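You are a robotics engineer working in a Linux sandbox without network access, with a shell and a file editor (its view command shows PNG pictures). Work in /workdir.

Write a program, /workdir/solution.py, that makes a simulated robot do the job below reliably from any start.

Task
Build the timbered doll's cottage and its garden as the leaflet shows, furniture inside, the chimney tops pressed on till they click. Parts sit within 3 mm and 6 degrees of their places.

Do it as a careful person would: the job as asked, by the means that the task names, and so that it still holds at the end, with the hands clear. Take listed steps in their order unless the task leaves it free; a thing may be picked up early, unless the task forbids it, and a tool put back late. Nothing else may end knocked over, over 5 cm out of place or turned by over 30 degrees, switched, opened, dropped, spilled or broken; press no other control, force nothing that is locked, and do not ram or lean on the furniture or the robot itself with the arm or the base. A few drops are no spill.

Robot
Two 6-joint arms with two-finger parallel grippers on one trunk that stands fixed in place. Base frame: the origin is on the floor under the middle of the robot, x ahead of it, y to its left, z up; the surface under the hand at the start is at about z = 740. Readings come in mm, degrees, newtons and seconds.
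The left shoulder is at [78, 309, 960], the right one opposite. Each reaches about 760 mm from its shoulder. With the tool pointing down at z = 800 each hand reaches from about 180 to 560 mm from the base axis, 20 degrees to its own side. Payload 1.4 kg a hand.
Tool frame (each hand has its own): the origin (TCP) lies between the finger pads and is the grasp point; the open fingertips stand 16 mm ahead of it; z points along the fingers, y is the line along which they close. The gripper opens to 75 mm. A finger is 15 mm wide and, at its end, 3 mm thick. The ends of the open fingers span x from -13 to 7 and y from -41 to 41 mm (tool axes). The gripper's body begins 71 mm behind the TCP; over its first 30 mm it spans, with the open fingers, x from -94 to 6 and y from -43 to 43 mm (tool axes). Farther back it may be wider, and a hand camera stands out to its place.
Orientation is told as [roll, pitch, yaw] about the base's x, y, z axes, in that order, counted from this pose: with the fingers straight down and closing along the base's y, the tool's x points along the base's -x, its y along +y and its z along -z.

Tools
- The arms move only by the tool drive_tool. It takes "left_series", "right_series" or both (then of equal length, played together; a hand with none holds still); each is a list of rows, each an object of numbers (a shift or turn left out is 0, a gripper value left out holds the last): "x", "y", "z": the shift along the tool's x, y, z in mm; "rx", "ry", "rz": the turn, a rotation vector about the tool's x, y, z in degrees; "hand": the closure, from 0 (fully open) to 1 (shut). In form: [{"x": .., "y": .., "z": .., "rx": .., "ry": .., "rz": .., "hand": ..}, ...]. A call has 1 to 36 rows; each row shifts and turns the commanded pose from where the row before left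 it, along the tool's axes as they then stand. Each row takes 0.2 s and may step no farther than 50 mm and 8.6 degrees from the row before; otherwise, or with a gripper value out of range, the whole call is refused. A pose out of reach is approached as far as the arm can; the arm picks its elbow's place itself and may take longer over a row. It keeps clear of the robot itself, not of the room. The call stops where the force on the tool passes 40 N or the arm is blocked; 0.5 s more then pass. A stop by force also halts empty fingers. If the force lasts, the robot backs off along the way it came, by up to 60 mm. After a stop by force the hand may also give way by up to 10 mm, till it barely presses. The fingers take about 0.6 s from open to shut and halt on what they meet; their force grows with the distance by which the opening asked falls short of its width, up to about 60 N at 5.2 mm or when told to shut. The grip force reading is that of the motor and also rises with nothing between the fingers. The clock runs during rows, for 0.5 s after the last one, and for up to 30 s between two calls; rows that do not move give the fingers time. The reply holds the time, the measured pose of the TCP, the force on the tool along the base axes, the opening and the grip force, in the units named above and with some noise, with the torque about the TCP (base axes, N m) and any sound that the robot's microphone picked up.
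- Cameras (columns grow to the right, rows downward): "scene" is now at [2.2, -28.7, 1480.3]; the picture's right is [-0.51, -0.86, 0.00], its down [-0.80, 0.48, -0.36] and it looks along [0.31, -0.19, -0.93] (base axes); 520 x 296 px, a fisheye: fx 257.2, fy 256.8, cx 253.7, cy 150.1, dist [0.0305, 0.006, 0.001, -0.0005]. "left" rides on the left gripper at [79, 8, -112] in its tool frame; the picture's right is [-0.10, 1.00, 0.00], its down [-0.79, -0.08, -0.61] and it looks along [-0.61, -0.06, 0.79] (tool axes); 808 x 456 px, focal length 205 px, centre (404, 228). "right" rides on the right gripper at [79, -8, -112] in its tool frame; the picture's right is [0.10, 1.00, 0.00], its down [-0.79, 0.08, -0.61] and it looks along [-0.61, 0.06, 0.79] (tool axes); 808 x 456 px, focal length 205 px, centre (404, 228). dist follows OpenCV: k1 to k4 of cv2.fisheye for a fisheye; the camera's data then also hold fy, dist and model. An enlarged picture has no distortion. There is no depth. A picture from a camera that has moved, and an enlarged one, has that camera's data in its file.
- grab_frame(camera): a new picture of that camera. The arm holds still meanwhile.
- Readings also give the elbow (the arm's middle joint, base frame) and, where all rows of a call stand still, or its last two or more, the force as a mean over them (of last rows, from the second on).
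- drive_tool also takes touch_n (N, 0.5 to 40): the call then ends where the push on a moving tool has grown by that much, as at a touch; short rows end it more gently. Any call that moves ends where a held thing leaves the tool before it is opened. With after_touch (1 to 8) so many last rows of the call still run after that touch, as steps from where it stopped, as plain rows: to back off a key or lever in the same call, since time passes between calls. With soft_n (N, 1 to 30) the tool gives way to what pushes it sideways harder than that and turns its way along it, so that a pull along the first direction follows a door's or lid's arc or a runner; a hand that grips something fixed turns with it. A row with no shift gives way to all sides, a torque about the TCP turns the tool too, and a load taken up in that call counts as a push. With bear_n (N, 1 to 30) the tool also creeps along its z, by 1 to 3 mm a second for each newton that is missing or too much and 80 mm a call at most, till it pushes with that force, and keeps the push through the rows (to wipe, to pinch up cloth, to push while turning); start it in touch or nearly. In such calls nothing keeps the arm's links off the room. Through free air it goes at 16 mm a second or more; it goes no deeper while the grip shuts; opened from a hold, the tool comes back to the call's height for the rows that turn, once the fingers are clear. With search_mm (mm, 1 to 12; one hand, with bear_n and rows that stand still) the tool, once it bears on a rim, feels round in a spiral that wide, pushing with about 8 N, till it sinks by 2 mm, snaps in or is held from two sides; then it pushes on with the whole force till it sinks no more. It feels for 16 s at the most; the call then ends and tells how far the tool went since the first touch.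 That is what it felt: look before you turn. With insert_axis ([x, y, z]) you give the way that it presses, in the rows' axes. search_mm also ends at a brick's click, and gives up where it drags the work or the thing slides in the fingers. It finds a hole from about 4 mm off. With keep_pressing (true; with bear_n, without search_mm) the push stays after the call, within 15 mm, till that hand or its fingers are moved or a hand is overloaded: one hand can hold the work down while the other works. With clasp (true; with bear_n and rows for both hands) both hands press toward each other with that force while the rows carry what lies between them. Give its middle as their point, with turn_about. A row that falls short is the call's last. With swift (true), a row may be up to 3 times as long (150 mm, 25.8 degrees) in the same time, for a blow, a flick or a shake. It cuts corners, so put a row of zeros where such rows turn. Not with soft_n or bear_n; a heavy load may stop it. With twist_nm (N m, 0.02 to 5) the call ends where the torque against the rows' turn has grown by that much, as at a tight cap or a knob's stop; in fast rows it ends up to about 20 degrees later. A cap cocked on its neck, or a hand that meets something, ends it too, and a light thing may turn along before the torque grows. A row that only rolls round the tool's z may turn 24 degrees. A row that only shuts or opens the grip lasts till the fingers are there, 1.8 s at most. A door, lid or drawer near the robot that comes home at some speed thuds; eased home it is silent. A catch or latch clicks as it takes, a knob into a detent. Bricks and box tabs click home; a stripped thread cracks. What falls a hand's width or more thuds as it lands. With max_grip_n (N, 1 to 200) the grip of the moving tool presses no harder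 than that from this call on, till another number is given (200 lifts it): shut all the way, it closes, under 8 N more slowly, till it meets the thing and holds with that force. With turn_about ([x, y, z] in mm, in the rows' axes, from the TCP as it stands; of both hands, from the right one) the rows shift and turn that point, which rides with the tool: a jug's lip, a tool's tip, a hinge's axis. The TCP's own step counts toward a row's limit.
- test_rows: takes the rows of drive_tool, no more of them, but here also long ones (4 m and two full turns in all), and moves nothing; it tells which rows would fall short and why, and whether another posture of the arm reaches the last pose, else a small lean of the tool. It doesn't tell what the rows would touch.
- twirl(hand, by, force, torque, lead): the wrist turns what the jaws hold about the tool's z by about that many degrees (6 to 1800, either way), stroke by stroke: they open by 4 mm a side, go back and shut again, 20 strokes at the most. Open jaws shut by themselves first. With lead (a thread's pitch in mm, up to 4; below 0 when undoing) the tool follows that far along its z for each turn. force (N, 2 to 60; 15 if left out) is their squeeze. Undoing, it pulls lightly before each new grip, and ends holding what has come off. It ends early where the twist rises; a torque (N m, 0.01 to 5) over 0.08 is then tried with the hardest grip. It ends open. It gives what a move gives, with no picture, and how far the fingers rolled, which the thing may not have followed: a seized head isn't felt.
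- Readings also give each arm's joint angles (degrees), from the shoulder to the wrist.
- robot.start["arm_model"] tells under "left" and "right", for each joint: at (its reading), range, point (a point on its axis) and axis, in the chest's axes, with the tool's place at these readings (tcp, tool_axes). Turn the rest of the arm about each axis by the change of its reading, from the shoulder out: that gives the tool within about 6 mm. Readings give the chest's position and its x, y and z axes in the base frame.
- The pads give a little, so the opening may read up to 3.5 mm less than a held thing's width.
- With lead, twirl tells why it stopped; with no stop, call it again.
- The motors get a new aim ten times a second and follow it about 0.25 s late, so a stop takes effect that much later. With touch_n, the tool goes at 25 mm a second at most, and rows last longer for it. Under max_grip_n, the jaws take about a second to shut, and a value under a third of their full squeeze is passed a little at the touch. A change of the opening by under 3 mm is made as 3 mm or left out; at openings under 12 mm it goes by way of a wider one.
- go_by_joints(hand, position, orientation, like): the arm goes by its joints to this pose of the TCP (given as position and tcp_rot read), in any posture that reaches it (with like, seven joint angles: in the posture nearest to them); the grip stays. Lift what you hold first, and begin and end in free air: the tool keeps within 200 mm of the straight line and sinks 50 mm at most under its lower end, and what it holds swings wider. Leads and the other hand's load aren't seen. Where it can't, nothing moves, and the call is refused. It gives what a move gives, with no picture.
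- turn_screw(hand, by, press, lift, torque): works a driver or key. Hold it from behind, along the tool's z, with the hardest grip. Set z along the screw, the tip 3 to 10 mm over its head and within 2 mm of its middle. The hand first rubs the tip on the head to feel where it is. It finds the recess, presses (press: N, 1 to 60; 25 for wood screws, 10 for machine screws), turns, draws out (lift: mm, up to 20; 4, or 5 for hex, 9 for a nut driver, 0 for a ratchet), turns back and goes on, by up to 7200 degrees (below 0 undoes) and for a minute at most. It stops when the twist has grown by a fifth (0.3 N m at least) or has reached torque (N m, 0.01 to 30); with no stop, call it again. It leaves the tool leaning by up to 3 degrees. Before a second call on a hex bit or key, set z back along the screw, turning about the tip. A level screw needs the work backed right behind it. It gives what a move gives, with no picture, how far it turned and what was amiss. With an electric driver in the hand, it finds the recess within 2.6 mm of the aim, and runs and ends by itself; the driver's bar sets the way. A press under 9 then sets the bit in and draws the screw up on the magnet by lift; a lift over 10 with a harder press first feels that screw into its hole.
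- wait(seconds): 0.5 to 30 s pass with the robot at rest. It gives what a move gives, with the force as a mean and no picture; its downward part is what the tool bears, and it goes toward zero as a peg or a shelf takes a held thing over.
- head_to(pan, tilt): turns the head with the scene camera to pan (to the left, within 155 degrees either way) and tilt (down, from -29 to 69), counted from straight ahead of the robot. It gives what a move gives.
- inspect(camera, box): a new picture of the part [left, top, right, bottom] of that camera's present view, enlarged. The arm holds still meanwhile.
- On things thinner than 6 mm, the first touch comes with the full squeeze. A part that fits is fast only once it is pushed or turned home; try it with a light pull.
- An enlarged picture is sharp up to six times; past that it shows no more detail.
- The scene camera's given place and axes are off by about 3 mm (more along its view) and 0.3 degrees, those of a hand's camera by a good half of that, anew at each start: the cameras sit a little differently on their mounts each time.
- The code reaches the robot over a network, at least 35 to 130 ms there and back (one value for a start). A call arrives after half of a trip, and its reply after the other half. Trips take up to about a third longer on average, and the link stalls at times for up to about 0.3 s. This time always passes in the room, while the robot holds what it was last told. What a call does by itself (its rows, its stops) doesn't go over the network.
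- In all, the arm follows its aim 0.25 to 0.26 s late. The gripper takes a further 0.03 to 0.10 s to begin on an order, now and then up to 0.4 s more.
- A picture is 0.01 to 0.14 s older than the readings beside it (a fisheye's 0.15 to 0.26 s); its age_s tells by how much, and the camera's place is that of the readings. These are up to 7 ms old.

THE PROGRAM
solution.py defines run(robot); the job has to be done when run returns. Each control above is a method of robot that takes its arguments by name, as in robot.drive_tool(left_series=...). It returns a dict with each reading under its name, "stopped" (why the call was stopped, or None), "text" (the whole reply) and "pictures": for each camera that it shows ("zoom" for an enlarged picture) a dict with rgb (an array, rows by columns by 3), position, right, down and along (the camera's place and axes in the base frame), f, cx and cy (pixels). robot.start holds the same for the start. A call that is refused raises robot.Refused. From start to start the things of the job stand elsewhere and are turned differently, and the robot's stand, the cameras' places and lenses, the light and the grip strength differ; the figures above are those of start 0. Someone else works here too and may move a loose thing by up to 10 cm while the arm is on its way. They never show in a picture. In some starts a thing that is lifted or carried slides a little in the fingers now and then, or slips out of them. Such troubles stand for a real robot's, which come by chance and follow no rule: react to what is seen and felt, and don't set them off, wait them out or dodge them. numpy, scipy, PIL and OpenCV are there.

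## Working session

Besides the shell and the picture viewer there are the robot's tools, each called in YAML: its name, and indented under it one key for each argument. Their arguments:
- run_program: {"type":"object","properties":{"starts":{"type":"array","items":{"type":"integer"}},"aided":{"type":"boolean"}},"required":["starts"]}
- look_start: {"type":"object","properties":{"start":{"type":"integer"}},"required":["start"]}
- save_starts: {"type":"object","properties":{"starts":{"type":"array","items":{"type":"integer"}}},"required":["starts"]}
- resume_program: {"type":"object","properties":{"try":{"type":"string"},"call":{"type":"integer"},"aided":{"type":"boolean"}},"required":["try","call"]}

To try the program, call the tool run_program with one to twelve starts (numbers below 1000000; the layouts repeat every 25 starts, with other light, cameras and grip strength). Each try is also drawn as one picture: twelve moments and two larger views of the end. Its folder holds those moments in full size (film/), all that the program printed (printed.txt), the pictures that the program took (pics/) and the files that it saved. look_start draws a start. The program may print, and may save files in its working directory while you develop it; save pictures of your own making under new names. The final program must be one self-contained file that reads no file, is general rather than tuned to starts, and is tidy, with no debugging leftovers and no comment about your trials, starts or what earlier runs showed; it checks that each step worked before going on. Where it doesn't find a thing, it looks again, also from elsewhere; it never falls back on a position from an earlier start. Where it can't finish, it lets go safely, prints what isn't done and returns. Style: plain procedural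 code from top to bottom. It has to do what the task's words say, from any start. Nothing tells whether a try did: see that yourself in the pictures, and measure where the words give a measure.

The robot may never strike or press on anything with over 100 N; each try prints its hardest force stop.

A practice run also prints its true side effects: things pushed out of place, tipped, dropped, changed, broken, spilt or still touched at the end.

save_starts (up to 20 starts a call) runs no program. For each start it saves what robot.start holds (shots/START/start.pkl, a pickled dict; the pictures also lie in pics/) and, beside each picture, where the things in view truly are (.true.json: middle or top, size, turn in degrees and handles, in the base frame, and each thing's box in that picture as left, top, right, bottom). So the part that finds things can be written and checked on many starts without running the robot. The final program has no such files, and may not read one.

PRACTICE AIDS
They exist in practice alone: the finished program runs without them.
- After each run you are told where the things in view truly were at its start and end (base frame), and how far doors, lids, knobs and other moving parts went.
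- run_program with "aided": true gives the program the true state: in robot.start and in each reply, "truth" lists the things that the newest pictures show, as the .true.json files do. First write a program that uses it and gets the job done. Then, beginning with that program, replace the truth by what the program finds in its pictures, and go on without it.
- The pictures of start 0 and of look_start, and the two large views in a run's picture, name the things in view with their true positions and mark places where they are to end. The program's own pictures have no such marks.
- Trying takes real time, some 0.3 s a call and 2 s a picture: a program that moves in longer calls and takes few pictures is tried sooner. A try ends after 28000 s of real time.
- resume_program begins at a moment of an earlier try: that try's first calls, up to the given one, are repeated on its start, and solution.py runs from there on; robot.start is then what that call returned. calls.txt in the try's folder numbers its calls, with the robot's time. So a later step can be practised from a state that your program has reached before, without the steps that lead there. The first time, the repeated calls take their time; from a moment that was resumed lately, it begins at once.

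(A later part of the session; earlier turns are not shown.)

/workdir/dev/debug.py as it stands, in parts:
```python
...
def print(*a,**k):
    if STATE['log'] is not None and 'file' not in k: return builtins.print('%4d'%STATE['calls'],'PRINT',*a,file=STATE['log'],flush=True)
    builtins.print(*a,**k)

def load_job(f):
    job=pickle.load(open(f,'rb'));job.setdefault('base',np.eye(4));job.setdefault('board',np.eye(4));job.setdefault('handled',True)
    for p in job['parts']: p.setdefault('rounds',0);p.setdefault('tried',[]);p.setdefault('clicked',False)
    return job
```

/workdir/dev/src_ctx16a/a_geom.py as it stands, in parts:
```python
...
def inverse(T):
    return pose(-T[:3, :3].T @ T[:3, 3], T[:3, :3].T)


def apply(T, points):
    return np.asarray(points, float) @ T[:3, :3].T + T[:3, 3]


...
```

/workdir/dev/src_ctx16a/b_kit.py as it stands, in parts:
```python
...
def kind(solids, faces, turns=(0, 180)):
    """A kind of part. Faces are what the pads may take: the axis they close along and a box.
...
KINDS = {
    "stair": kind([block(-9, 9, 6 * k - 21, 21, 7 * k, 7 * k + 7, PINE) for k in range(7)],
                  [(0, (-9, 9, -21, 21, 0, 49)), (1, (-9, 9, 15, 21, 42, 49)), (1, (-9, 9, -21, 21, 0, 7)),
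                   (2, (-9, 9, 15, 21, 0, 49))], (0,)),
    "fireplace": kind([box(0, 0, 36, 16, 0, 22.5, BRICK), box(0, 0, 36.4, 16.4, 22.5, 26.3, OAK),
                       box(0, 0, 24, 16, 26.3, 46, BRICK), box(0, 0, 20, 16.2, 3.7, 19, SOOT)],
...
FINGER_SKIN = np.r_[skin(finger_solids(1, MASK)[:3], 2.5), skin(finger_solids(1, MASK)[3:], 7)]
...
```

```bash
cd /workdir && grep -E "^(22[0-9]|23[0-6]|25[0-8]) " runs/061_start107/moves.txt | cut -c1-220; cat dev/pics.py; ls runs/061_start107/pics | sed -n 90,130p | tr '\n' ' '
```

```text
220 447.4 left 6 [ 32.48 236.37  41.64] q [ 10.81  64.55  51.11  43.29  62.   -80.88] dq [ 0.2   0.46 -0.1  -0.57  0.67  0.64] lag [ 0.95 -0.22 -3.71] F [-3.6  0.4  1.5] w 20.6
221 449.4 left 7 [ 35.08 235.06  42.6 ] q [ 10.97  64.23  51.51  42.1   62.42 -80.2 ] dq [ 0.12  0.59 -0.4   0.31  0.64  0.36] lag [-0.99  0.91 -4.43] F [-10.1   1.    0.6] w 20.6
222 451.4 left 7 [ 33.06 234.99  44.19] q [ 11.1   64.06  51.28  43.    62.73 -80.19] dq [-0.03  0.68 -0.3  -0.19  0.55  0.35] lag [ 0.53  1.87 -5.1 ] F [-5.5  1.5  0.8] w 20.6
223 453.4 left 7 [ 32.72 234.97  42.48] q [ 10.98  63.86  52.12  42.19  62.7  -80.19] dq [-0.01  0.9  -1.14  0.47  0.59  0.35] lag [ 1.31  1.6  -3.44] F [-3.4  0.8  0.6] w 20.6
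224 455.5 left 1 [ 29.38 234.81  41.89] q [ 11.    64.2   51.57  43.27  62.5  -78.82] dq [-0.03  0.57 -0.59 -0.6   0.79 -1.02] lag [ 5.03  1.9  -1.61] F [-5.   1.3  1.7] w 6.0
225 458.5 left 12 [ 29.77 234.5   46.  ] q [ 11.02  64.39  50.17  44.57  62.51 -78.  ] dq [ 0.06 -1.97 -0.03 -1.72  0.08 -0.65] lag [12.3  -2.6  22.49] F [-2.3  0.4 -1.7] w 5.6
226 461.5 left 12 [ 28.79 234.68  46.06] q [ 10.97  64.2   50.32  44.73  62.51 -78.1 ] dq [ 0.11 -2.06 -0.59 -1.19  0.08 -0.55] lag [12.77 -3.2  25.82] F [-4.   0.8 -3.9] w 5.2
227 464.5 left 12 [ 28.52 234.71  46.7 ] q [ 11.02  63.95  50.59  44.62  62.5  -78.1 ] dq [ 0.05 -1.82 -0.86 -1.07  0.09 -0.56] lag [13.07 -2.63 24.81] F [-1.3  0.2 -2.3] w 5.2
228 467.5 left 12 [ 28.   234.83  48.26] q [ 11.02  63.71  50.7   44.79  62.5  -78.07] dq [ 0.05 -1.62 -1.04 -1.13  0.08 -0.58] lag [13.57 -2.76 23.89] F [-5.1  0.1 -2.6] w 5.0
229 470.5 left 12 [ 27.32 235.09  49.46] q [ 11.09  63.3   51.22  44.62  62.57 -78.1 ] dq [-0.02 -1.31 -1.73 -0.7   0.01 -0.56] lag [14.35 -2.38 24.27] F [-4.8  0.4 -1.4] w 4.8
230 473.5 left 12 [ 26.73 235.    53.39] q [ 11.12  63.4   50.08  46.08  62.6  -78.12] dq [-0.05 -1.49 -0.72 -1.95 -0.01 -0.54] lag [14.99 -2.3  21.97] F [-7.2  1.5 -2.9] w 4.6
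231 476.5 left 12 [ 25.79 235.22  56.02] q [ 11.03  63.35  49.44  47.11  62.62 -78.21] dq [ 0.04 -1.7  -0.52 -2.32 -0.04 -0.45] lag [15.62 -3.41 23.4 ] F [-9.   2.  -4.8] w 4.6
232 478.1 left 5 [ 23.76 240.29  74.19] q [ 10.95  62.13  47.22  51.1   64.31 -77.6 ] dq [ 0.16 -3.35 -0.2  -1.67 -1.08 -0.2 ] lag [12.83 -7.24 37.24] F [-0.4  1.3 -4.1] w 4.0
233 478.9 left 1 [ 23.32 241.01  73.66] q [ 10.91  62.2   47.21  51.22  64.4  -77.49] dq [ 0.04 -0.07  0.03 -0.14 -0.09 -0.1 ] lag [ 0.5  -0.74  0.83] F [-5.4  1.   1.2] w 4.0
234 479.8 left 1 [ 23.23 240.83  73.56] q [ 10.93  62.21  47.21  51.22  64.4  -77.49] dq [ 0.03 -0.08  0.02 -0.13 -0.09 -0.1 ] lag [ 0.59 -0.55  0.93] F [-2.4  1.8  0.2] w 16.0
235 482.0 left 7 [ 19.18 253.08 105.1 ] q [  9.72  58.98  46.1   55.92  64.49 -78.69] dq [-0.31 -1.38  0.34  0.25 -0.02 -0.19] lag [ 0.74  3.04 11.09] F [ 5.4 -1.2 -0.6] w 16.0
236 488.3 left 28 [-388.91  497.42  225.64] q [-38.7   -8.59 113.38  75.29  89.3   -9.3 ] dq [ 0.15 -1.1   0.05  0.97  0.7   0.75] lag [-4.31 -2.11  3.82] F [1.8 1.3 0.6] w 16.0
250 518.8 left 6 [ 30.13 238.53  63.84] q [ 2.37 67.   51.   44.4  59.81 91.09] dq [ 0.14  0.27  0.03 -0.58  0.57  0.24] lag [ 1.32 -0.18 -3.19] F [-5.3  1.   1.5] w 22.0
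251 520.8 left 7 [ 33.96 237.61  65.95] q [ 2.5  67.39 49.78 44.49 60.18 91.13] dq [ 0.2   0.08  0.5  -0.38  0.57  0.16] lag [-1.07 -0.68 -4.1 ] F [-5.6  0.1  1. ] w 22.0
252 522.8 left 7 [ 33.1  238.27  66.09] q [ 2.48 67.32 49.64 45.02 60.4  91.09] dq [ 0.34  0.11  0.63 -0.68  0.59  0.13] lag [-1.05 -1.95 -4.78] F [-2.1  1.2  0.8] w 22.0
253 524.8 left 7 [ 32.76 237.41  64.7 ] q [ 2.59 67.69 49.18 45.38 60.5  90.91] dq [ 0.35 -0.27  1.15 -1.12  0.6   0.26] lag [-0.81 -2.09 -3.44] F [-4.6  0.1  0.8] w 22.0
254 526.8 left 1 [ 33.16 236.81  65.19] q [ 2.63 67.67 49.19 45.2  60.3  90.9 ] dq [ 0.32 -0.25  1.14 -0.95  0.79  0.27] lag [-1.14 -1.31 -4.11] F [-3.3  0.9  2.1] w 6.0
255 529.8 left 12 [ 31.27 234.51  72.25] q [ 2.72 66.53 49.92 45.4  59.59 90.91] dq [ 0.22 -1.4  -0.42 -1.62 -0.46  0.42] lag [ 9.33 -3.56 18.86] F [ 6.6  1.8 -1.1] w 5.6
256 532.8 left 12 [ 31.7  233.17  77.96] q [ 2.84 66.25 49.19 46.31 59.5  91.1 ] dq [ 0.1  -1.69 -0.21 -1.44 -0.37  0.23] lag [ 8.57 -2.18 20.09] F [ 4.7  0.3 -1.6] w 5.6
257 535.5 left 12 [ 40.92 232.81  94.32] q [ 2.83 65.21 48.22 45.4  59.49 91.36] dq [ 0.11 -1.08  0.28  0.37 -0.36 -0.03] lag [-0.85 -1.8   9.26] F [-3.7 -0.6 -0.3] w 0.0
258 541.7 left 28 [-389.19  495.68  229.58] q [-38.32  -8.99 112.83  76.11  89.61  -8.11] dq [-0.23 -0.7   0.6   0.15  0.39 -0.44] lag [-4.07 -0.31 -0.01] F [2.6 1.8 0.5] w 0.0
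from lib import *
run='/workdir/runs/'+sys.argv[1];pf=picture_files(run);ims=[]
for n in map(int,sys.argv[2].split(',')):
    im=bgr(cv2.imread(pf[n])[...,::-1],.7);s=float(sys.argv[3]) if len(sys.argv)>3 else .6
    im=cv2.resize(im,None,fx=s,fy=s,interpolation=cv2.INTER_AREA);cv2.putText(im,str(n),(3,14),0,.5,(0,0,255),1);ims.append(im)
mont(ims,int(sys.argv[4]) if len(sys.argv)>4 else 3,'/workdir/v/a.png',1)
081_zoom.png 084_right.json 084_right.png 085_zoom.json 085_zoom.png 086_zoom.json 086_zoom.png 087_zoom.json 087_zoom.png 088_zoom.json 088_zoom.png 089_zoom.json 089_zoom.png 092_right.json 092_right.png 093_zoom.json 093_zoom.png 094_zoom.json 094_zoom.png 095_zoom.json 095_zoom.png 096_zoom.json 096_zoom.png 098_zoom.json 098_zoom.png 1000_zoom.json 1000_zoom.png 1001_zoom.json 1001_zoom.png 1002_zoom.json 1002_zoom.png 1003_zoom.json 1003_zoom.png 1004_zoom.json 1004_zoom.png 1005_zoom.json 1005_zoom.png 1006_zoom.json 1006_zoom.png 1008_left.json 1008_left.png 
```

```bash
cd /workdir && grep -E "^(34[0-9]|35[0-9]|36[0-9]|37[0-9]) " runs/061_start100/moves.txt | cut -c1-200; python3 dev/pics.py 061_start100 345,353,358,363,368,378 0.75 2
```

```text
340 704.6 right 7 [ 33.25 -39.4   93.22] q [  8.38  62.59  51.91  39.02  42.6  -74.67] dq [-0.3   1.01 -0.82  1.05 -0.04 -0.9 ] lag [-0.86 -3.21 -6.6 ] F [-0.8  0.1  1.7] w 3.0
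341 LOOK right f 682 found 0.72 [-0.55 -0.47 -0.16] [ 0.12 -0.26  0.07] sd [0.21 0.26 0.14]
342 LOOK left f 473 found 0.86 [ 0.11 -0.15 -0.05] [ 0.1   0.1  -0.05] sd [0.16 0.16 0.18]
343 708.2 right 6 [ 34.81 -38.62  84.35] q [  8.41  63.22  53.04  36.72  42.49 -74.71] dq [-0.3   1.69 -0.65  1.63  0.68 -0.85] lag [ -4.71  -5.57 -16.3 ] F [-3.   0.8  1.8] w 3.0
344 LOOK right f 708 found 0.65 [-0.37 -0.5   0.19] [ 0.1 -0.3 -0. ] sd [0.15 0.21 0.14]
345 LOOK left f 484 found 0.86 [ 0.23 -0.32  0.18] [ 0.08  0.07 -0.05] sd [0.16 0.17 0.18]
346 710.9 right 1 [ 34.9  -38.2   85.05] q [  8.46  62.98  53.49  36.18  42.32 -74.62] dq [-0.05  0.24 -0.46  0.55  0.18 -0.09] lag [-0.03 -0.92 -0.79] F [ 7.6 -1.3  2. ] w 3.0
347 711.9 right 1 [ 34.48 -38.22  82.37] q [  8.52  63.    54.09  35.49  42.32 -74.53] dq [-0.11  0.21 -1.07  1.24  0.18 -0.18] lag [ 0.6  -1.49  1.91] F [0.9 0.2 0.3] w 23.0
348 716.6 right 20 [ 45.63 -40.24  81.17] q [  8.3   61.57  59.29  25.61  43.68 -70.19] dq [-0.21 -0.99 -0.81 -0.36  1.79 -0.61] lag [10.35 -5.44 13.7 ] F [ 4.7 -0.8 -1.3] w 23.1
349 717.4 right 1 [ 45.35 -39.95  80.86] q [  8.46  61.55  59.45  25.38  43.51 -69.91] dq [-0.16  0.02 -0.17  0.25  0.17 -0.29] lag [ 0.84 -2.01  0.2 ] F [ 5.1  0.2 -0.7] w 23.0
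350 719.3 right 6 [ 38.88 -39.07  76.45] q [  8.3   61.95  59.02  27.61  42.6  -71.01] dq [-0.3   0.92 -1.62  1.96 -0.12 -1.03] lag [ 0.16 -3.   -2.65] F [-4.3 -0.1 -0.8] w 23.0
351 LOOK right f 205 found 0.78 [-0.51  0.35  0.32] [-0.1  -0.09 -0.01] sd [0.19 0.13 0.19]
352 LOOK right f 609 found 0.78 [-0.74 -0.07  0.27] [-0.01 -0.26 -0.  ] sd [0.11 0.11 0.18]
353 LOOK left f 536 found 0.86 [ 0.27 -0.27  0.17] [ 0.01  0.13 -0.05] sd [0.15 0.18 0.16]
354 726.0 right 21 [ 46.89 -41.06  78.58] q [  8.38  61.69  59.81  24.42  44.1  -69.62] dq [-0.29 -1.2  -0.57 -0.97  1.91 -0.51] lag [12.11 -6.34 15.47] F [ 2.4 -0.3 -0.9] w 23.1
355 727.0 right 1 [ 46.24 -40.8   77.63] q [  8.57  61.59  60.3   23.9   43.9  -69.39] dq [-0.19  0.09 -0.49  0.53  0.21 -0.24] lag [ 1.33 -2.38  0.79] F [ 4.9  0.6 -0.1] w 23.0
356 728.8 right 6 [ 40.34 -39.72  74.15] q [  8.23  62.01  59.79  25.99  42.7  -70.51] dq [-0.24  0.77 -1.42  2.01  0.17 -0.97] lag [-0.38 -3.16 -2.9 ] F [-3.8  0.2  0.1] w 23.0
357 LOOK right f 611 found 0.79 [-0.69 -0.08  0.31] [-0.04 -0.28 -0.09] sd [0.11 0.12 0.19]
358 LOOK left f 536 found 0.86 [-0.1  -0.51  0.27] [-0.02  0.1  -0.08] sd [0.16 0.18 0.16]
359 735.6 right 24 [ 48.12 -42.55  75.58] q [  8.23  61.49  61.27  22.08  44.5  -68.7 ] dq [-0.13 -1.26 -1.28 -0.42  2.05 -0.78] lag [13.67 -4.91 19.6 ] F [ 2.9 -0.4 -0.3] w 23.1
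360 736.4 right 1 [ 47.66 -42.38  74.25] q [  8.38  61.34  62.07  21.09  44.4  -68.39] dq [-0.16  0.15 -0.8   1.01  0.11 -0.32] lag [ 0.94 -1.83  1.33] F [ 6.9  0.1 -1.2] w 23.0
361 738.3 right 6 [ 41.86 -41.37  69.58] q [  8.2   61.51  62.42  22.1   43.4  -69.21] dq [-0.29  0.82 -2.1   2.97 -0.12 -1.23] lag [-0.31 -3.02 -0.73] F [-1.7  0.3 -0.2] w 23.0
362 LOOK right f 623 found 0.80 [-0.66 -0.28  0.58] [-0.08 -0.28 -0.1 ] sd [0.13 0.13 0.2 ]
363 LOOK left f 536 found 0.86 [-0.11 -0.52  0.26] [-0.03  0.1  -0.08] sd [0.16 0.18 0.17]
364 741.0 right 1 [ 40.59 -41.51  68.7 ] q [  8.22  61.53  62.4   22.59  43.41 -69.51] dq [-0.31  0.8  -2.08  2.48 -0.13 -0.93] lag [ 1.06 -2.9   0.16] F [-3.  -0.7  0.9] w 26.0
365 743.0 right 7 [ 33.22 -67.78  89.44] q [  5.54  56.58  67.    24.31  42.12 -72.39] dq [-0.48 -0.76 -0.88  2.18 -0.49 -1.05] lag [ 0.09 -3.77  9.73] F [ 4.6  1.  -0.8] w 26.0
366 LOOK right f 205 found 0.75 [-0.11  0.44  0.36] [-0.22  0.08 -0.07] sd [0.29 0.19 0.28]
367 LOOK right f 469 found 0.77 [-0.31  0.18 -0.3 ] [ 0.04 -0.02 -0.02] sd [0.14 0.11 0.16]
368 LOOK left f 461 found 0.87 [-0.31 -0.71  0.24] [ 0.03  0.07 -0.08] sd [0.2  0.18 0.19]
369 752.0 right 4 [ 36.87 -67.53 123.1 ] q [  5.4   52.81  67.88  23.98  41.6  -72.5 ] dq [-0.34 -0.5  -1.78  2.52  0.04 -0.95] lag [ 2.15 -3.5  11.17] F [ 3.4 -0.3 -0.5] w 26.0
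370 758.1 left 27 [-395.15  504.61  225.4 ] q [-37.97  -9.23 113.79  75.38  89.98  -7.99] dq [-0.6  -0.49 -0.33  0.87  0.02 -0.59] lag [-3.34  0.44  3.28] F [0.6 1.5 0. ] w 15.8
371 766.6 right 38 [-392.24 -350.65  224.15] q [-38.5   -9.29 114.2   74.35  88.59 -10.06] dq [-0.07 -0.43 -0.74  1.91  1.41  1.49] lag [-5.99  0.74  5.52] F [ 2.9 -1.7  1.8] w 26.0
372 767.6 right 38 [-396.99 -349.28  222.85] q [-38.89  -9.58 114.82  74.76  88.92  -9.5 ] dq [ 0.32 -0.14 -1.36  1.5   1.08  0.93] lag [-1.32 -0.69  6.61] F [ 1.2 -1.2  1. ] w 26.0
374 776.5 left 29 [ 24.24  91.55 165.06] q [ 13.15  60.56  61.51  -4.7   17.33 -44.51] dq [-0.14  1.18 -1.96  2.36 -0.56 -1.82] lag [ 1.5   0.58 -3.8 ] F [-5.2  1.7  1.8] w 15.8
375 778.7 left 8 [ 22.39  91.82 129.65] q [ 13.17  64.63  59.99  -3.3   17.12 -45.29] dq [-0.15  0.81 -0.44  0.96 -0.35 -1.03] lag [-0.8   1.44 -6.96] F [-1.   0.8  0.7] w 15.8
376 LOOK left f 205 found 0.88 [-0.35 -0.15  0.39] [0.22 0.1  0.09] sd [0.25 0.19 0.27]
377 LOOK left f 205 found 0.89 [-0.36 -0.17  0.29] [0.2  0.09 0.09] sd [0.25 0.19 0.27]
378 LOOK left f 766 found 0.85 [-0.1   0.17 -0.56] [-0.08  0.04  0.  ] sd [0.13 0.24 0.12]
379 787.8 left 30 [-394.86  505.28  224.99] q [-38.48  -9.11 113.77  75.28  89.18  -9.29] dq [-0.09 -0.6  -0.31  0.97  0.82  0.72] lag [-3.62 -0.22  3.7 ] F [1.4 0.6 1.1] w 15.8
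```

View /workdir/v/a.png

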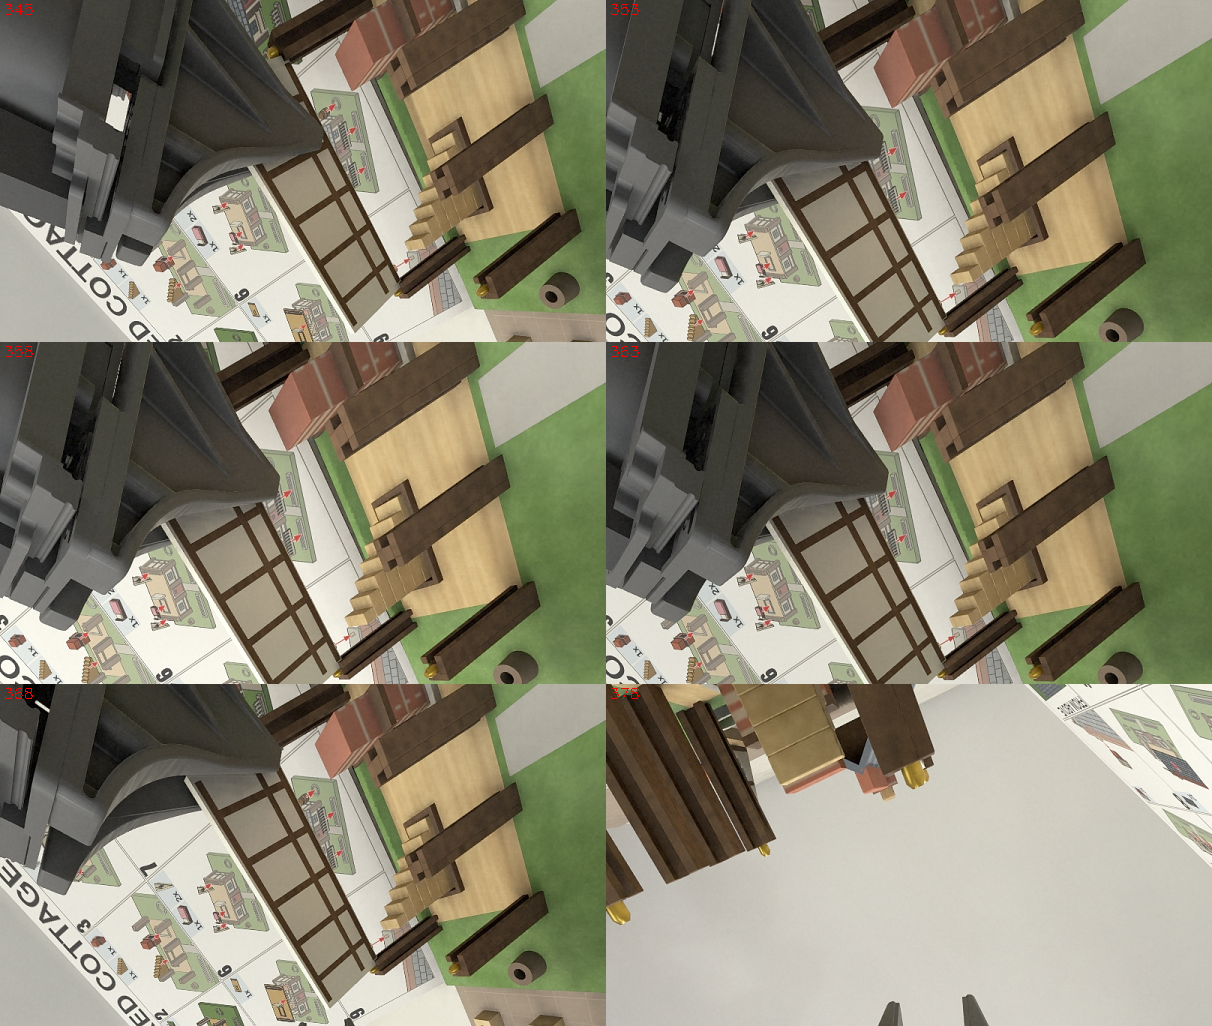

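```bash
cd /workdir && for f in runs/05[2-9]_start*/log.txt runs/06*_start*/log.txt; do grep -H -E "nudged +(-1|2|5|[0-9]+) found" $f | sed -e 's/runs.//; s/.log.txt:/ /; s/np.float64//g' | awk '{printf "%s c%s f%s found %s | ", $1,$2,$4,$6} END{if(NR)print ""}'; done | cut -c1-260; sed -n 1,140p src/b_kit.py
```

```text
052_start26 c276 f-1 found 0.90 | 
052_start41 c300 f-1 found 0.84 | 
052_start43 c252 f-1 found 0.94 | 052_start43 c375 f-1 found 0.89 | 
052_start44 c289 f-1 found 0.89 | 
053_start25 c388 f-1 found 0.90 | 
055_start0 c376 f-1 found 0.86 | 
056_start7 c349 f-1 found 0.96 | 
057_start48 c238 f-1 found 0.90 | 
057_start50 c322 f-1 found 0.90 | 057_start50 c586 f-1 found 0.91 | 057_start50 c799 f-1 found 0.94 | 
057_start52 c299 f-1 found 0.96 | 057_start52 c435 f-1 found 0.82 | 057_start52 c490 f-1 found 0.96 | 
057_start57 c309 f-1 found 0.94 | 057_start57 c443 f-1 found 0.83 | 057_start57 c483 f-1 found 0.92 | 
057_start60 c222 f-1 found 0.94 | 
057_start65 c288 f-1 found 0.97 | 
060_start51 c397 f-1 found 0.86 | 
060_start62 c672 f-1 found 0.95 | 060_start62 c791 f-1 found 0.89 | 
060_start66 c247 f-1 found 0.84 | 
060_start68 c264 f-1 found 0.20 | 060_start68 c267 f2 found 0.23 | 060_start68 c270 f5 found 0.21 | 060_start68 c273 f8 found 0.34 | 
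060_start75 c300 f-1 found 0.18 | 060_start75 c303 f2 found 0.17 | 060_start75 c306 f5 found 0.21 | 060_start75 c309 f8 found 0.07 | 
060_start77 c279 f-1 found 0.93 | 060_start77 c418 f-1 found 0.83 | 060_start77 c459 f-1 found 0.96 | 
060_start82 c308 f-1 found 0.90 | 060_start82 c452 f-1 found 0.81 | 060_start82 c530 f-1 found 0.94 | 
060_start84 c876 f-1 found 0.85 | 
060_start87 c575 f-1 found 0.80 | 060_start87 c933 f-1 found 0.95 | 
061_start100 c353 f-1 found 0.17 | 061_start100 c358 f2 found 0.19 | 061_start100 c363 f5 found 0.18 | 061_start100 c545 f-1 found 0.89 | 061_start100 c589 f-1 found 0.97 | 
061_start101 c273 f-1 found 0.87 | 
061_start102 c302 f-1 found 0.97 | 061_start102 c489 f-1 found 0.86 | 061_start102 c531 f-1 found 0.96 | 
061_start107 c1209 f-1 found 0.85 | 061_start107 c1256 f-1 found 0.92 | 
061_start109 c332 f-1 found 0.82 | 
061_start110 c250 f-1 found 0.91 | 
061_start112 c393 f-1 found 0.92 | 
061_start116 c279 f-1 found 0.84 | 
061_start118 c280 f-1 found 0.92 | 


# ---------------------------------------------------------------------------
# The kit. Its frame lies on the mat under the middle of the cottage, x to the
# back, y to the left. A part's frame lies in the middle of its underside.
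# ---------------------------------------------------------------------------

GRASS, PINE, STONE, OAK = (103, 130, 60), (178, 142, 92), (172, 161, 137), (91, 64, 43)
MAT, EARTH, BRASS, PLASTER = (139, 116, 92), (113, 92, 68), (155, 108, 32), (262, 248, 214)
BEAM, RED, GLASS, BRICK = (98, 71, 48), (180, 87, 65), (110, 130, 140), (183, 105, 75)
SLATE, TILE, PINK, CLAY = (119, 119, 122), (188, 102, 74), (216, 151, 151), (203, 121, 79)
LEAF, BARK, CASK, BLUE = (90, 123, 67), (84, 58, 39), (150, 104, 64), (80, 96, 124)
WHITE, CAP, SOOT, STEEL = (225, 210, 184), (163, 150, 127), (58, 50, 42), (85, 85, 82)
TABLE, HOLLOW = (215, 203, 180), (110, 65, 42)
MASK = (-1, -1, -1)  # the colour of what pictures are not asked about

TABLE_Z, LAWN_Z, POST_Z = -9.0, 13.6, 71.6
LOFT_Z = POST_Z + 5
ROOF_Z = 71.6
STUB_Z = ROOF_Z + 69.4
CAP_Z = STUB_Z + 24
MAT_BOX = (-254.0, 65.7, -389.6, 389.6)
TABLE_FRONT = -290.0


def lathe(profile, colour):
    """A turned shape from pairs of radius and height. Where its cones meet, they show an edge only in outline."""
    cones = [cone(0, 0, a[0], b[0], a[1], b[1], colour) for a, b in zip(profile, profile[1:])]
    for lower, upper, (_, z) in zip(cones, cones[1:], profile[1:]):
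        joints = [[edge for edge in piece["edges"] if edge[0][2] == edge[1][2] == z] for piece in (lower, upper)]
        for piece in (lower, upper):
            piece["edges"] = [edge for edge in piece["edges"] if not edge[0][2] == edge[1][2] == z]
        for a, b, *sides, _ in joints[0]:
            twin = min(joints[1], key=lambda edge: np.linalg.norm(edge[0] + edge[1] - a - b))
            lower["edges"].append((a, b, *(min(pair, key=lambda side: abs(side[2])) for pair in (sides, twin[2:4])), True))
    return cones


def prism(outline, x0, x1, colour):
    return solid([(x, y, z) for x in (x0, x1) for y, z in outline], colour)


def painted(y0, y1, z0, z1, colour):
    return block(-2.1, 2.1, y0, y1, z0, z1, colour)


def foot(dx, dy, inset, height, colour):
    """The bevelled lower end of a part."""
    return solid([(a * (dx / 2 - less), b * (dy / 2 - less), z) for a in (-1, 1) for b in (-1, 1)
                  for less, z in ((inset, 0), (0, height))], colour)


def wall_solids(length, studs=(), sill=True):
    end = length / 2 - 3.5
    return ([box(0, 0, 4, length, 2, 57.6, PLASTER), foot(4, length, 1, 2, PLASTER), painted(-end, end, 52, 56, BEAM)]
            + [painted(-end, end, z, z + 4, BEAM) for z in (2, 16) if sill]
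            + [painted(y - 1.9, y + 1.9, 6, 52, BEAM) for y in studs])


def gable_solids():
    return [prism([(-41, 8), (41, 8), (0, 49)], -2, 2, PLASTER), box(0, 0, 4, 60, 1, 8, PLASTER), foot(4, 60, 0.6, 1, PLASTER),
            painted(-14, 14, 30.8, 34, BEAM), painted(-37, 37, 8, 11.4, BEAM)]


def fence_solids():
    outline = [(-2.05, 10), (2.05, 10), (-2.05, 25.8), (2.05, 25.8), (0, 28.8)]
    return ([box(0, 0, 4, 62, 1, 10, WHITE), foot(4, 62, 0.6, 1, WHITE), box(0, 0, 3, 60, 18.8, 21.3, WHITE)]
            + [prism([(7.03 * k + y, z) for y, z in outline], -2, 2, WHITE) for k in range(-4, 5)])


def loft_solids():
    solids = [box(0, 0, 96, 156, 0, 5, PINE), box(0, 0, 40, 5, 5, 29, PLASTER)] + frame(0, 33, 22, 38, 3, 3, 5, 8, BLUE)
    for y in (-70, 70):
        solids += [box(0, y + s * 3.95, 61.2, 3.1, 5, 13, OAK) for s in (-1, 1)]
        solids += [solid([(s * x, y + dy, z) for dy in (-5.5, 5.5)
                          for x, z in ((30.6, 5), (45, 5), (45, 7.5), (39.5, 13), (30.6, 13))], OAK) for s in (-1, 1)]
    return solids


def roof_solids():
    slabs = [solid([(s * x, y, z) for y in (-82, 82) for x, z in ((57.4, 2.4), (55, 0), (0, 59.6), (0, 54.8))], SLATE)
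             for s in (-1, 1)]
    peg = [(a * w, b * w - 48, z) for a in (-1, 1) for b in (-1, 1) for w, z in ((5, 69.4), (5, 76), (3.8, 78))]
    return slabs + [box(0, 0, 8, 163.2, 55.6, 68, TILE), box(0, -48, 20, 22, 49.6, 69.4, BRICK), solid(peg, PINE)]


def chimney_solids():
    pegs = [cone(0, y, 2.5, r, z0, z1, PINE, 12) for y in (-10, 10) for r, z0, z1 in ((2.5, 24, 29.4), (1.5, 29.4, 31))]
    return [box(0, 0, 20, 22, 0, 20, BRICK), box(0, 0, 22, 34, 20, 24, CAP)] + pegs


def post_solids():
    solids = []
    for sx in (-1, 1):
        for sy in (-1, 1):
            pieces = ((-2.5, 6, -2.5, 6), (-6, -2.5, 2.5, 6), (2.5, 6, -6, -2.5), (-6, -2.5, -6, -2.5))
            solids += [block(sx * (40 + a), sx * (40 + b), sy * (70 + c), sy * (70 + d), LAWN_Z, POST_Z, OAK)
                       for a, b, c, d in pieces]
            solids.append(disc(sx * 40, sy * 70, 2, POST_Z, POST_Z + 4, BRASS, 12))
        solids += [box(x, sx * 20, dx, dy, LAWN_Z, POST_Z, OAK)
                   for x, dx, dy in ((-44.25, 3.5, 12), (-40, 5, 5), (-35.75, 3.5, 12))]
    return solids


def garden_solids():
    z = LAWN_Z
    return ([box(-28, 0, 170, 250, 0, z - 0.1, GRASS), box(0, 0, 80, 140, z - 0.1, z, PINE),
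             block(-112, -44, -11, 11, z - 0.1, z, STONE)]
            + frame(15, 28, 20, 44, 3, 3, z, z + 4, OAK) + frame(0, -41, 38, 18, 3, 3, z, z + 4, STONE)
            + [wall for y in (-52.1, 52.1) for wall in frame(-100, y, 4.6, 63.5, 3.7, 4.25, z, z + 7.9, STONE)]
            + ring(-36, -103, 10.9, 14.2, z, z + 4, STONE) + ring(-28, 106.2, 3.9, 8.4, z, z + 11.6, EARTH))


def holder_solids(x, y, length, height):
    end = length / 2 + 7
    return ([box(x + s * 5.3, y, 5.8, 2 * end, 0, height, PINE) for s in (-1, 1)]
            + [box(x, y + s * (end - 3), 4.8, 6, 0, height, PINE) for s in (-1, 1)])


def kind(solids, faces, turns=(0, 180)):
    """A kind of part. Faces are what the pads may take: the axis they close along and a box.

    Turns are those about z that leave it the same; a turned part has none listed.
    """
    size = np.ptp(np.concatenate([s["points"] for s in solids]), axis=0).max()
    form = shape(solids, np.clip(size / 35, 0.6, 1.5))
    volumes = [ConvexHull(s["points"]).volume for s in solids]
    return {"shape": form, "skin": skin(solids, max(2.5, size / 25)), "size": size, "turns": turns, "grips": {},
            "centre": (form["points"].min(0) + form["points"].max(0)) / 2,
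            "middle": np.average([s["points"].mean(0) for s in solids], 0, volumes),
            "faces": [(axis, np.reshape(b, (3, 2))) for axis, b in faces]}


def wall_kind(solids, length):
    return kind(solids, [(axis, (-2, 2, -length / 2, length / 2, 0, 57.6)) for axis in (0, 2)])


KINDS = {
    "stair": kind([block(-9, 9, 6 * k - 21, 21, 7 * k, 7 * k + 7, PINE) for k in range(7)],
                  [(0, (-9, 9, -21, 21, 0, 49)), (1, (-9, 9, 15, 21, 42, 49)), (1, (-9, 9, -21, 21, 0, 7)),
```

```bash
cd /workdir && grep -n "FINGER" src/b_kit.py | cut -c1-220; cat > dev/t.py <<'E'
from lib import *
import glob,re,os
for f in sorted(glob.glob('/workdir/runs/06*_start*/log.txt')):
    last=None
    for l in open(f):
        m=re.match(r'\s*(\d+) (.*) goal +tilt (\d+) lean (-?\d+)',l)
        if m and 'take' not in l: last=m
        n=re.match(r'\s*(\d+) +nudged -1 found (\S+)',l)
        if n and last:
            p=os.path.dirname(f)+'/job%s.pkl'%last.group(1)
            if not os.path.exists(p): print('no',p);continue
            job=load_job(p); part=[q for q in job['parts'] if q['hand']][0]; kind=KINDS[part['kind']]
            high=kind['shape']['points'].max(0)
            pads=apply(inverse(part['in hand']),FINGER_SKIN[FINGER_SKIN[:,2]>-16]*[1,0,1])
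            pads=pads[np.abs(pads[:,1])<high[1]-3]
            print(f.split('/')[-2],part['kind'],part['hand'],'tilt',last.group(3),'lean',last.group(4),'found',n.group(2),'tip',pads[pads[:,2].argmin()].round(0),'pad',part['pad'].round(0))
E
python3 dev/t.py
```

```text
211:FINGER = [(16, -5, 1.9), (8, -13, 3.2), (-4, -23.5, 5.2), (-16, -33.5, 8.5), (-30, -47.5, 14.5),
213:FINGER_FRONT = 6.3
217:    sections = [[(x, side * y, z + grow) for x in (rear - grow, FINGER_FRONT + grow) for y in (-grow, thick + grow)]
218:                for z, rear, thick in FINGER]
220:        block(-94, FINGER_FRONT, 0, side * 24, -70, -62, colour)]
230:FINGER_SHAPES = [shape(finger_solids(side, STEEL)[:-1]) for side in (-1, 1)]
231:FINGER_MASKS = [shape(finger_solids(side, MASK, 0.7), 50) for side in (-1, 1)]
233:FINGER_SKIN = np.r_[skin(finger_solids(1, MASK)[:3], 2.5), skin(finger_solids(1, MASK)[3:], 7)]
238:FINGER_HULL = skin([solid(np.concatenate([piece["points"] for piece in finger_solids(1, MASK)]), MASK)], 9) + 0.01 * Y
239:HAND_HULL = np.r_[FINGER_HULL, FINGER_HULL * [1, -1, 1], skin(PALM[:-1] + [block(62, 110, -31, 31, -143, -94, MASK)], 18)]
240:HULL_OPENS = np.outer(np.sign(HAND_HULL[:, 1]) * (np.arange(len(HAND_HULL)) < 2 * len(FINGER_HULL)), Y / 2)
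241:FINGER_SWEEP = np.concatenate([skin(finger_solids(1, MASK)[k:k + 2], spacing) for k, spacing in ((0, 3.5), (2, 7), (4, 11))])
242:FINGER_SWEEP[:, 1] += np.where(FINGER_SWEEP[:, 1] > 0.5, 3, 0.1)
243:FINGER_SWEEP = np.r_[FINGER_SWEEP, FINGER_SWEEP * [1, -1, 1]]
246:                         for x in np.linspace(np.interp(z, *np.array(FINGER)[::-1, :2].T), FINGER_FRONT, 3)
247:                         for y in (0.1, 6 + np.interp(z, *np.array(FINGER)[::-1, ::2].T))]
060_start51 long wall left tilt 21 lean -6 found 0.86 tip [  0. -11.  20.] pad [ 0. -0. 38.]
060_start62 window left tilt 41 lean 9 found 0.95 tip [ 0. -0. 33.] pad [ 0.  2. 49.]
060_start62 long wall left tilt 33 lean -27 found 0.89 tip [ 0. -9. 28.] pad [ 0. -0. 45.]
060_start66 long wall left tilt 31 lean -9 found 0.84 tip [ 0.  1. 47.] pad [ 0.  5. 55.]
060_start68 long wall left tilt 61 lean 15 found 0.20 tip [ 0. 20. 44.] pad [ 0. 27. 52.]
060_start75 long wall right tilt 45 lean -24 found 0.18 tip [ 0. 37. 17.] pad [ 0. 38. 42.]
060_start77 long wall right tilt 62 lean -21 found 0.93 tip [  0. -56.  28.] pad [  0. -61.  43.]
060_start77 door left tilt 51 lean 9 found 0.83 tip [ 0. 14. 19.] pad [ 0.  8. 41.]
060_start77 window left tilt 51 lean 12 found 0.96 tip [ 0. 16. 18.] pad [ 0. 16. 40.]
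060_start82 long wall right tilt 44 lean -18 found 0.90 tip [-1. 25. 29.] pad [ 0. 29. 41.]
060_start82 door left tilt 50 lean 9 found 0.81 tip [ 0. 13. 20.] pad [ 0.  8. 41.]
060_start82 window left tilt 51 lean 12 found 0.94 tip [ 0. 13. 20.] pad [ 0. 16. 40.]
060_start84 long wall left tilt 31 lean -9 found 0.85 tip [ 0. 13. 21.] pad [ 0. 25. 36.]
060_start87 long wall left tilt 33 lean -27 found 0.80 tip [ 0.  2. 49.] pad [ 0.  3. 55.]
060_start87 window left tilt 41 lean 9 found 0.95 tip [ 0. -0. 34.] pad [ 0.  2. 49.]
061_start100 long wall right tilt 53 lean -21 found 0.17 tip [ 0. 34.  4.] pad [ 0. 40. 28.]
061_start100 door left tilt 51 lean 12 found 0.89 tip [ 0.  6. 31.] pad [ 0.  0. 49.]
061_start100 window left tilt 52 lean 15 found 0.97 tip [ 0. 14. 20.] pad [ 0. 16. 40.]
061_start101 long wall left tilt 23 lean 12 found 0.87 tip [ 0.  4. 19.] pad [ 0. -3. 42.]
061_start102 long wall right tilt 52 lean -18 found 0.97 tip [  0. -34.  12.] pad [  0. -40.  35.]
061_start102 door left tilt 43 lean 15 found 0.86 tip [ 0. -0. 22.] pad [ 0. -2. 42.]
061_start102 window left tilt 51 lean 12 found 0.96 tip [ 0. 14. 19.] pad [ 0. 16. 40.]
061_start107 door left tilt 51 lean 9 found 0.85 tip [ 0. 13. 19.] pad [ 0.  8. 41.]
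061_start107 window left tilt 51 lean 12 found 0.92 tip [ 0. 14. 21.] pad [ 0. 16. 40.]
061_start109 long wall left tilt 31 lean -9 found 0.82 tip [ 0. 12. 27.] pad [ 0. 25. 43.]
061_start110 long wall left tilt 45 lean 21 found 0.91 tip [ 0. 11. 27.] pad [ 0. 15. 46.]
061_start112 long wall left tilt 34 lean -27 found 0.92 tip [ 0.  0. 50.] pad [ 0.  3. 55.]
061_start116 long wall left tilt 31 lean -9 found 0.84 tip [ 0.  1. 48.] pad [ 0.  5. 55.]
061_start118 long wall left tilt 61 lean 15 found 0.92 tip [ 0. 20. 40.] pad [ 0. 27. 52.]
```

```bash
cd /workdir && awk '$1>=232 && $1<=300' runs/060_start68/log.txt | grep -v hover | cut -c1-170 | head -24; grep -E "^(25[5-9]|26[0-9]|27[0-9]) " runs/060_start68/moves.txt | grep -v LOOK | cut -c1-200; python3 dev/pics.py 060_start68 258,264,267,270,273,278 0.6 3
```

```text
 236    last look 0.66 [ 0.31 -0.    0.27] [ 0.1  -0.08  0.12]
 238    close_on [ 0.06 -2.03 -0.72] [ 0.39 -0.03 -0.05]
 239    close_on [-1.78 -0.83 -2.24] [ 0.45  0.32 -0.1 ]
 240    close_on [1.59 0.83 3.39] [ 0.35 -0.25 -0.03]
 241    close_on [-0.43  0.87 -2.52] [ 0.36 -0.05  0.05]
 242    grip 2.9 4.0 53.8
 243 long wall goal  tilt 61 lean 15 cost 11.0 sunk 8
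 243 SAVED held clock 470 real 706 cpu 110
 251    held 0.83 ['0.87', '0.82'] [ 1.1  -0.43 -0.97] [ 0.03 -0.13  0.24] sd [0.17 0.16 0.18]
 255    held 0.83 ['0.87', '0.82'] [-0.22  0.13  0.07] [-0.01  0.08  0.03] sd [0.17 0.16 0.18]
 255    aligned 0.51 1.03
 256    lowered to 8 errors 1.48 2.43 [-0.5  1.3  3.3]
 258    held 0.83 ['0.87', '0.85'] [-0.09 -0.04  0.64] [-0.07  0.01 -0.12] sd [0.17 0.16 0.18]
 258    entered 1.29 3.16
 264    nudged -1 found 0.20 (np.float64(1.7633298430009008), np.float64(1.8765825918910175))
 267    nudged 2 found 0.23 (np.float64(2.3615431717164133), np.float64(2.6545771001164877))
 270    nudged 5 found 0.21 (np.float64(0.7732307236907734), np.float64(0.8835768509506986))
 273    nudged 8 found 0.34 (np.float64(2.328742472488527), np.float64(2.400053166800406))
 278    placed 0.91 off 0.28 angle 0.11 [-0.16 -0.16  0.16]
 279 SAVED long wall clock 523 real 777 cpu 122
 279 side wall take right w4.0 tilt 30 lean 0 skew 0 total 1.8 at [-70. 200.   0.] then goal tilt 30 lean 0 cost 0.3 sunk 58
 285    last look 0.66 [-0.07 -0.06  0.11] [ 0.19  0.2  -0.03]
 287    close_on [2.55 1.45 2.01] [ 0.14 -0.58 -0.5 ]
 288    close_on [-0.35 -1.41 -1.53] [-0.58  0.12 -0.14]
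256 497.3 left 6 [ 25.71  31.11 121.67] q [ 30.29  60.01  56.37  13.08  45.69 -50.18] dq [ 0.14  1.05  0.52  0.68  0.25 -0.26] lag [ -5.13   1.97 -16.73] F [-0.5  1.3  3.3] w 2.9
259 499.5 left 1 [ 25.9   30.96 122.63] q [ 30.29  59.93  56.32  13.11  45.68 -50.19] dq [-0.    0.11  0.01 -0.02  0.    0.  ] lag [-0.15  0.15 -1.11] F [ 1.   0.  -0.1] w 2.9
260 500.9 left 1 [ 26.09  30.59 122.82] q [ 30.25  59.98  56.32  12.93  45.58 -50.19] dq [0.04 0.06 0.02 0.16 0.11 0.01] lag [-0.6   0.15 -1.17] F [0.4 1.3 0. ] w 20.9
261 505.3 left 19 [ 42.35  33.34 117.42] q [ 30.3   59.71  59.79   5.2   50.11 -48.8 ] dq [ 0.1  -1.03 -0.11  0.37  0.81  0.15] lag [ 1.8   0.02 10.59] F [ 4.2 -2.5 -0.6] w 20.9
265 508.9 left 7 [ 43.06  33.58 117.3 ] q [ 30.4   59.32  60.8    3.9   50.9  -48.29] dq [-0.01 -0.73 -0.8   0.72  0.8  -0.17] lag [ 3.87  0.39 11.3 ] F [ 4.7 -1.  -0.6] w 20.9
268 512.0 left 7 [ 43.84  34.65 117.01] q [ 30.39  59.18  61.09   3.69  51.4  -48.19] dq [-0.01 -0.66 -0.75 -0.02  1.08 -0.11] lag [ 5.84  0.   12.24] F [-0.6 -0.2 -0.1] w 20.9
271 515.1 left 7 [ 45.4   34.65 117.29] q [ 30.47  59.18  61.12   3.32  52.09 -48.  ] dq [-0.09 -0.72 -0.47 -0.58  1.17 -0.15] lag [ 7.    0.69 12.6 ] F [ 3.8 -1.6  0.3] w 20.9
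274 517.5 left 1 [ 47.1   35.42 117.29] q [ 30.47  59.19  61.13   3.12  52.69 -47.98] dq [-0.08 -0.73 -0.47 -0.38  0.57 -0.16] lag [ 5.2  -0.11 12.6 ] F [ 0.5  1.2 -0.1] w 23.9
275 519.5 left 7 [ 32.93  58.91 132.56] q [ 28.49  52.23  70.69   1.59  50.21 -49.19] dq [-0.24 -1.25 -0.03  0.75 -0.29 -0.73] lag [ 1.    1.93 12.01] F [ 4.2 -2.5 -0.9] w 23.9
279 523.1 left 4 [ 35.36  57.74 168.57] q [ 28.45  48.7   70.95   1.57  50.2  -49.39] dq [-0.2  -1.19 -0.33  0.78 -0.29 -0.53] lag [ 0.81  1.43 13.34] F [-0.8  0.2 -0.2] w 23.9
```

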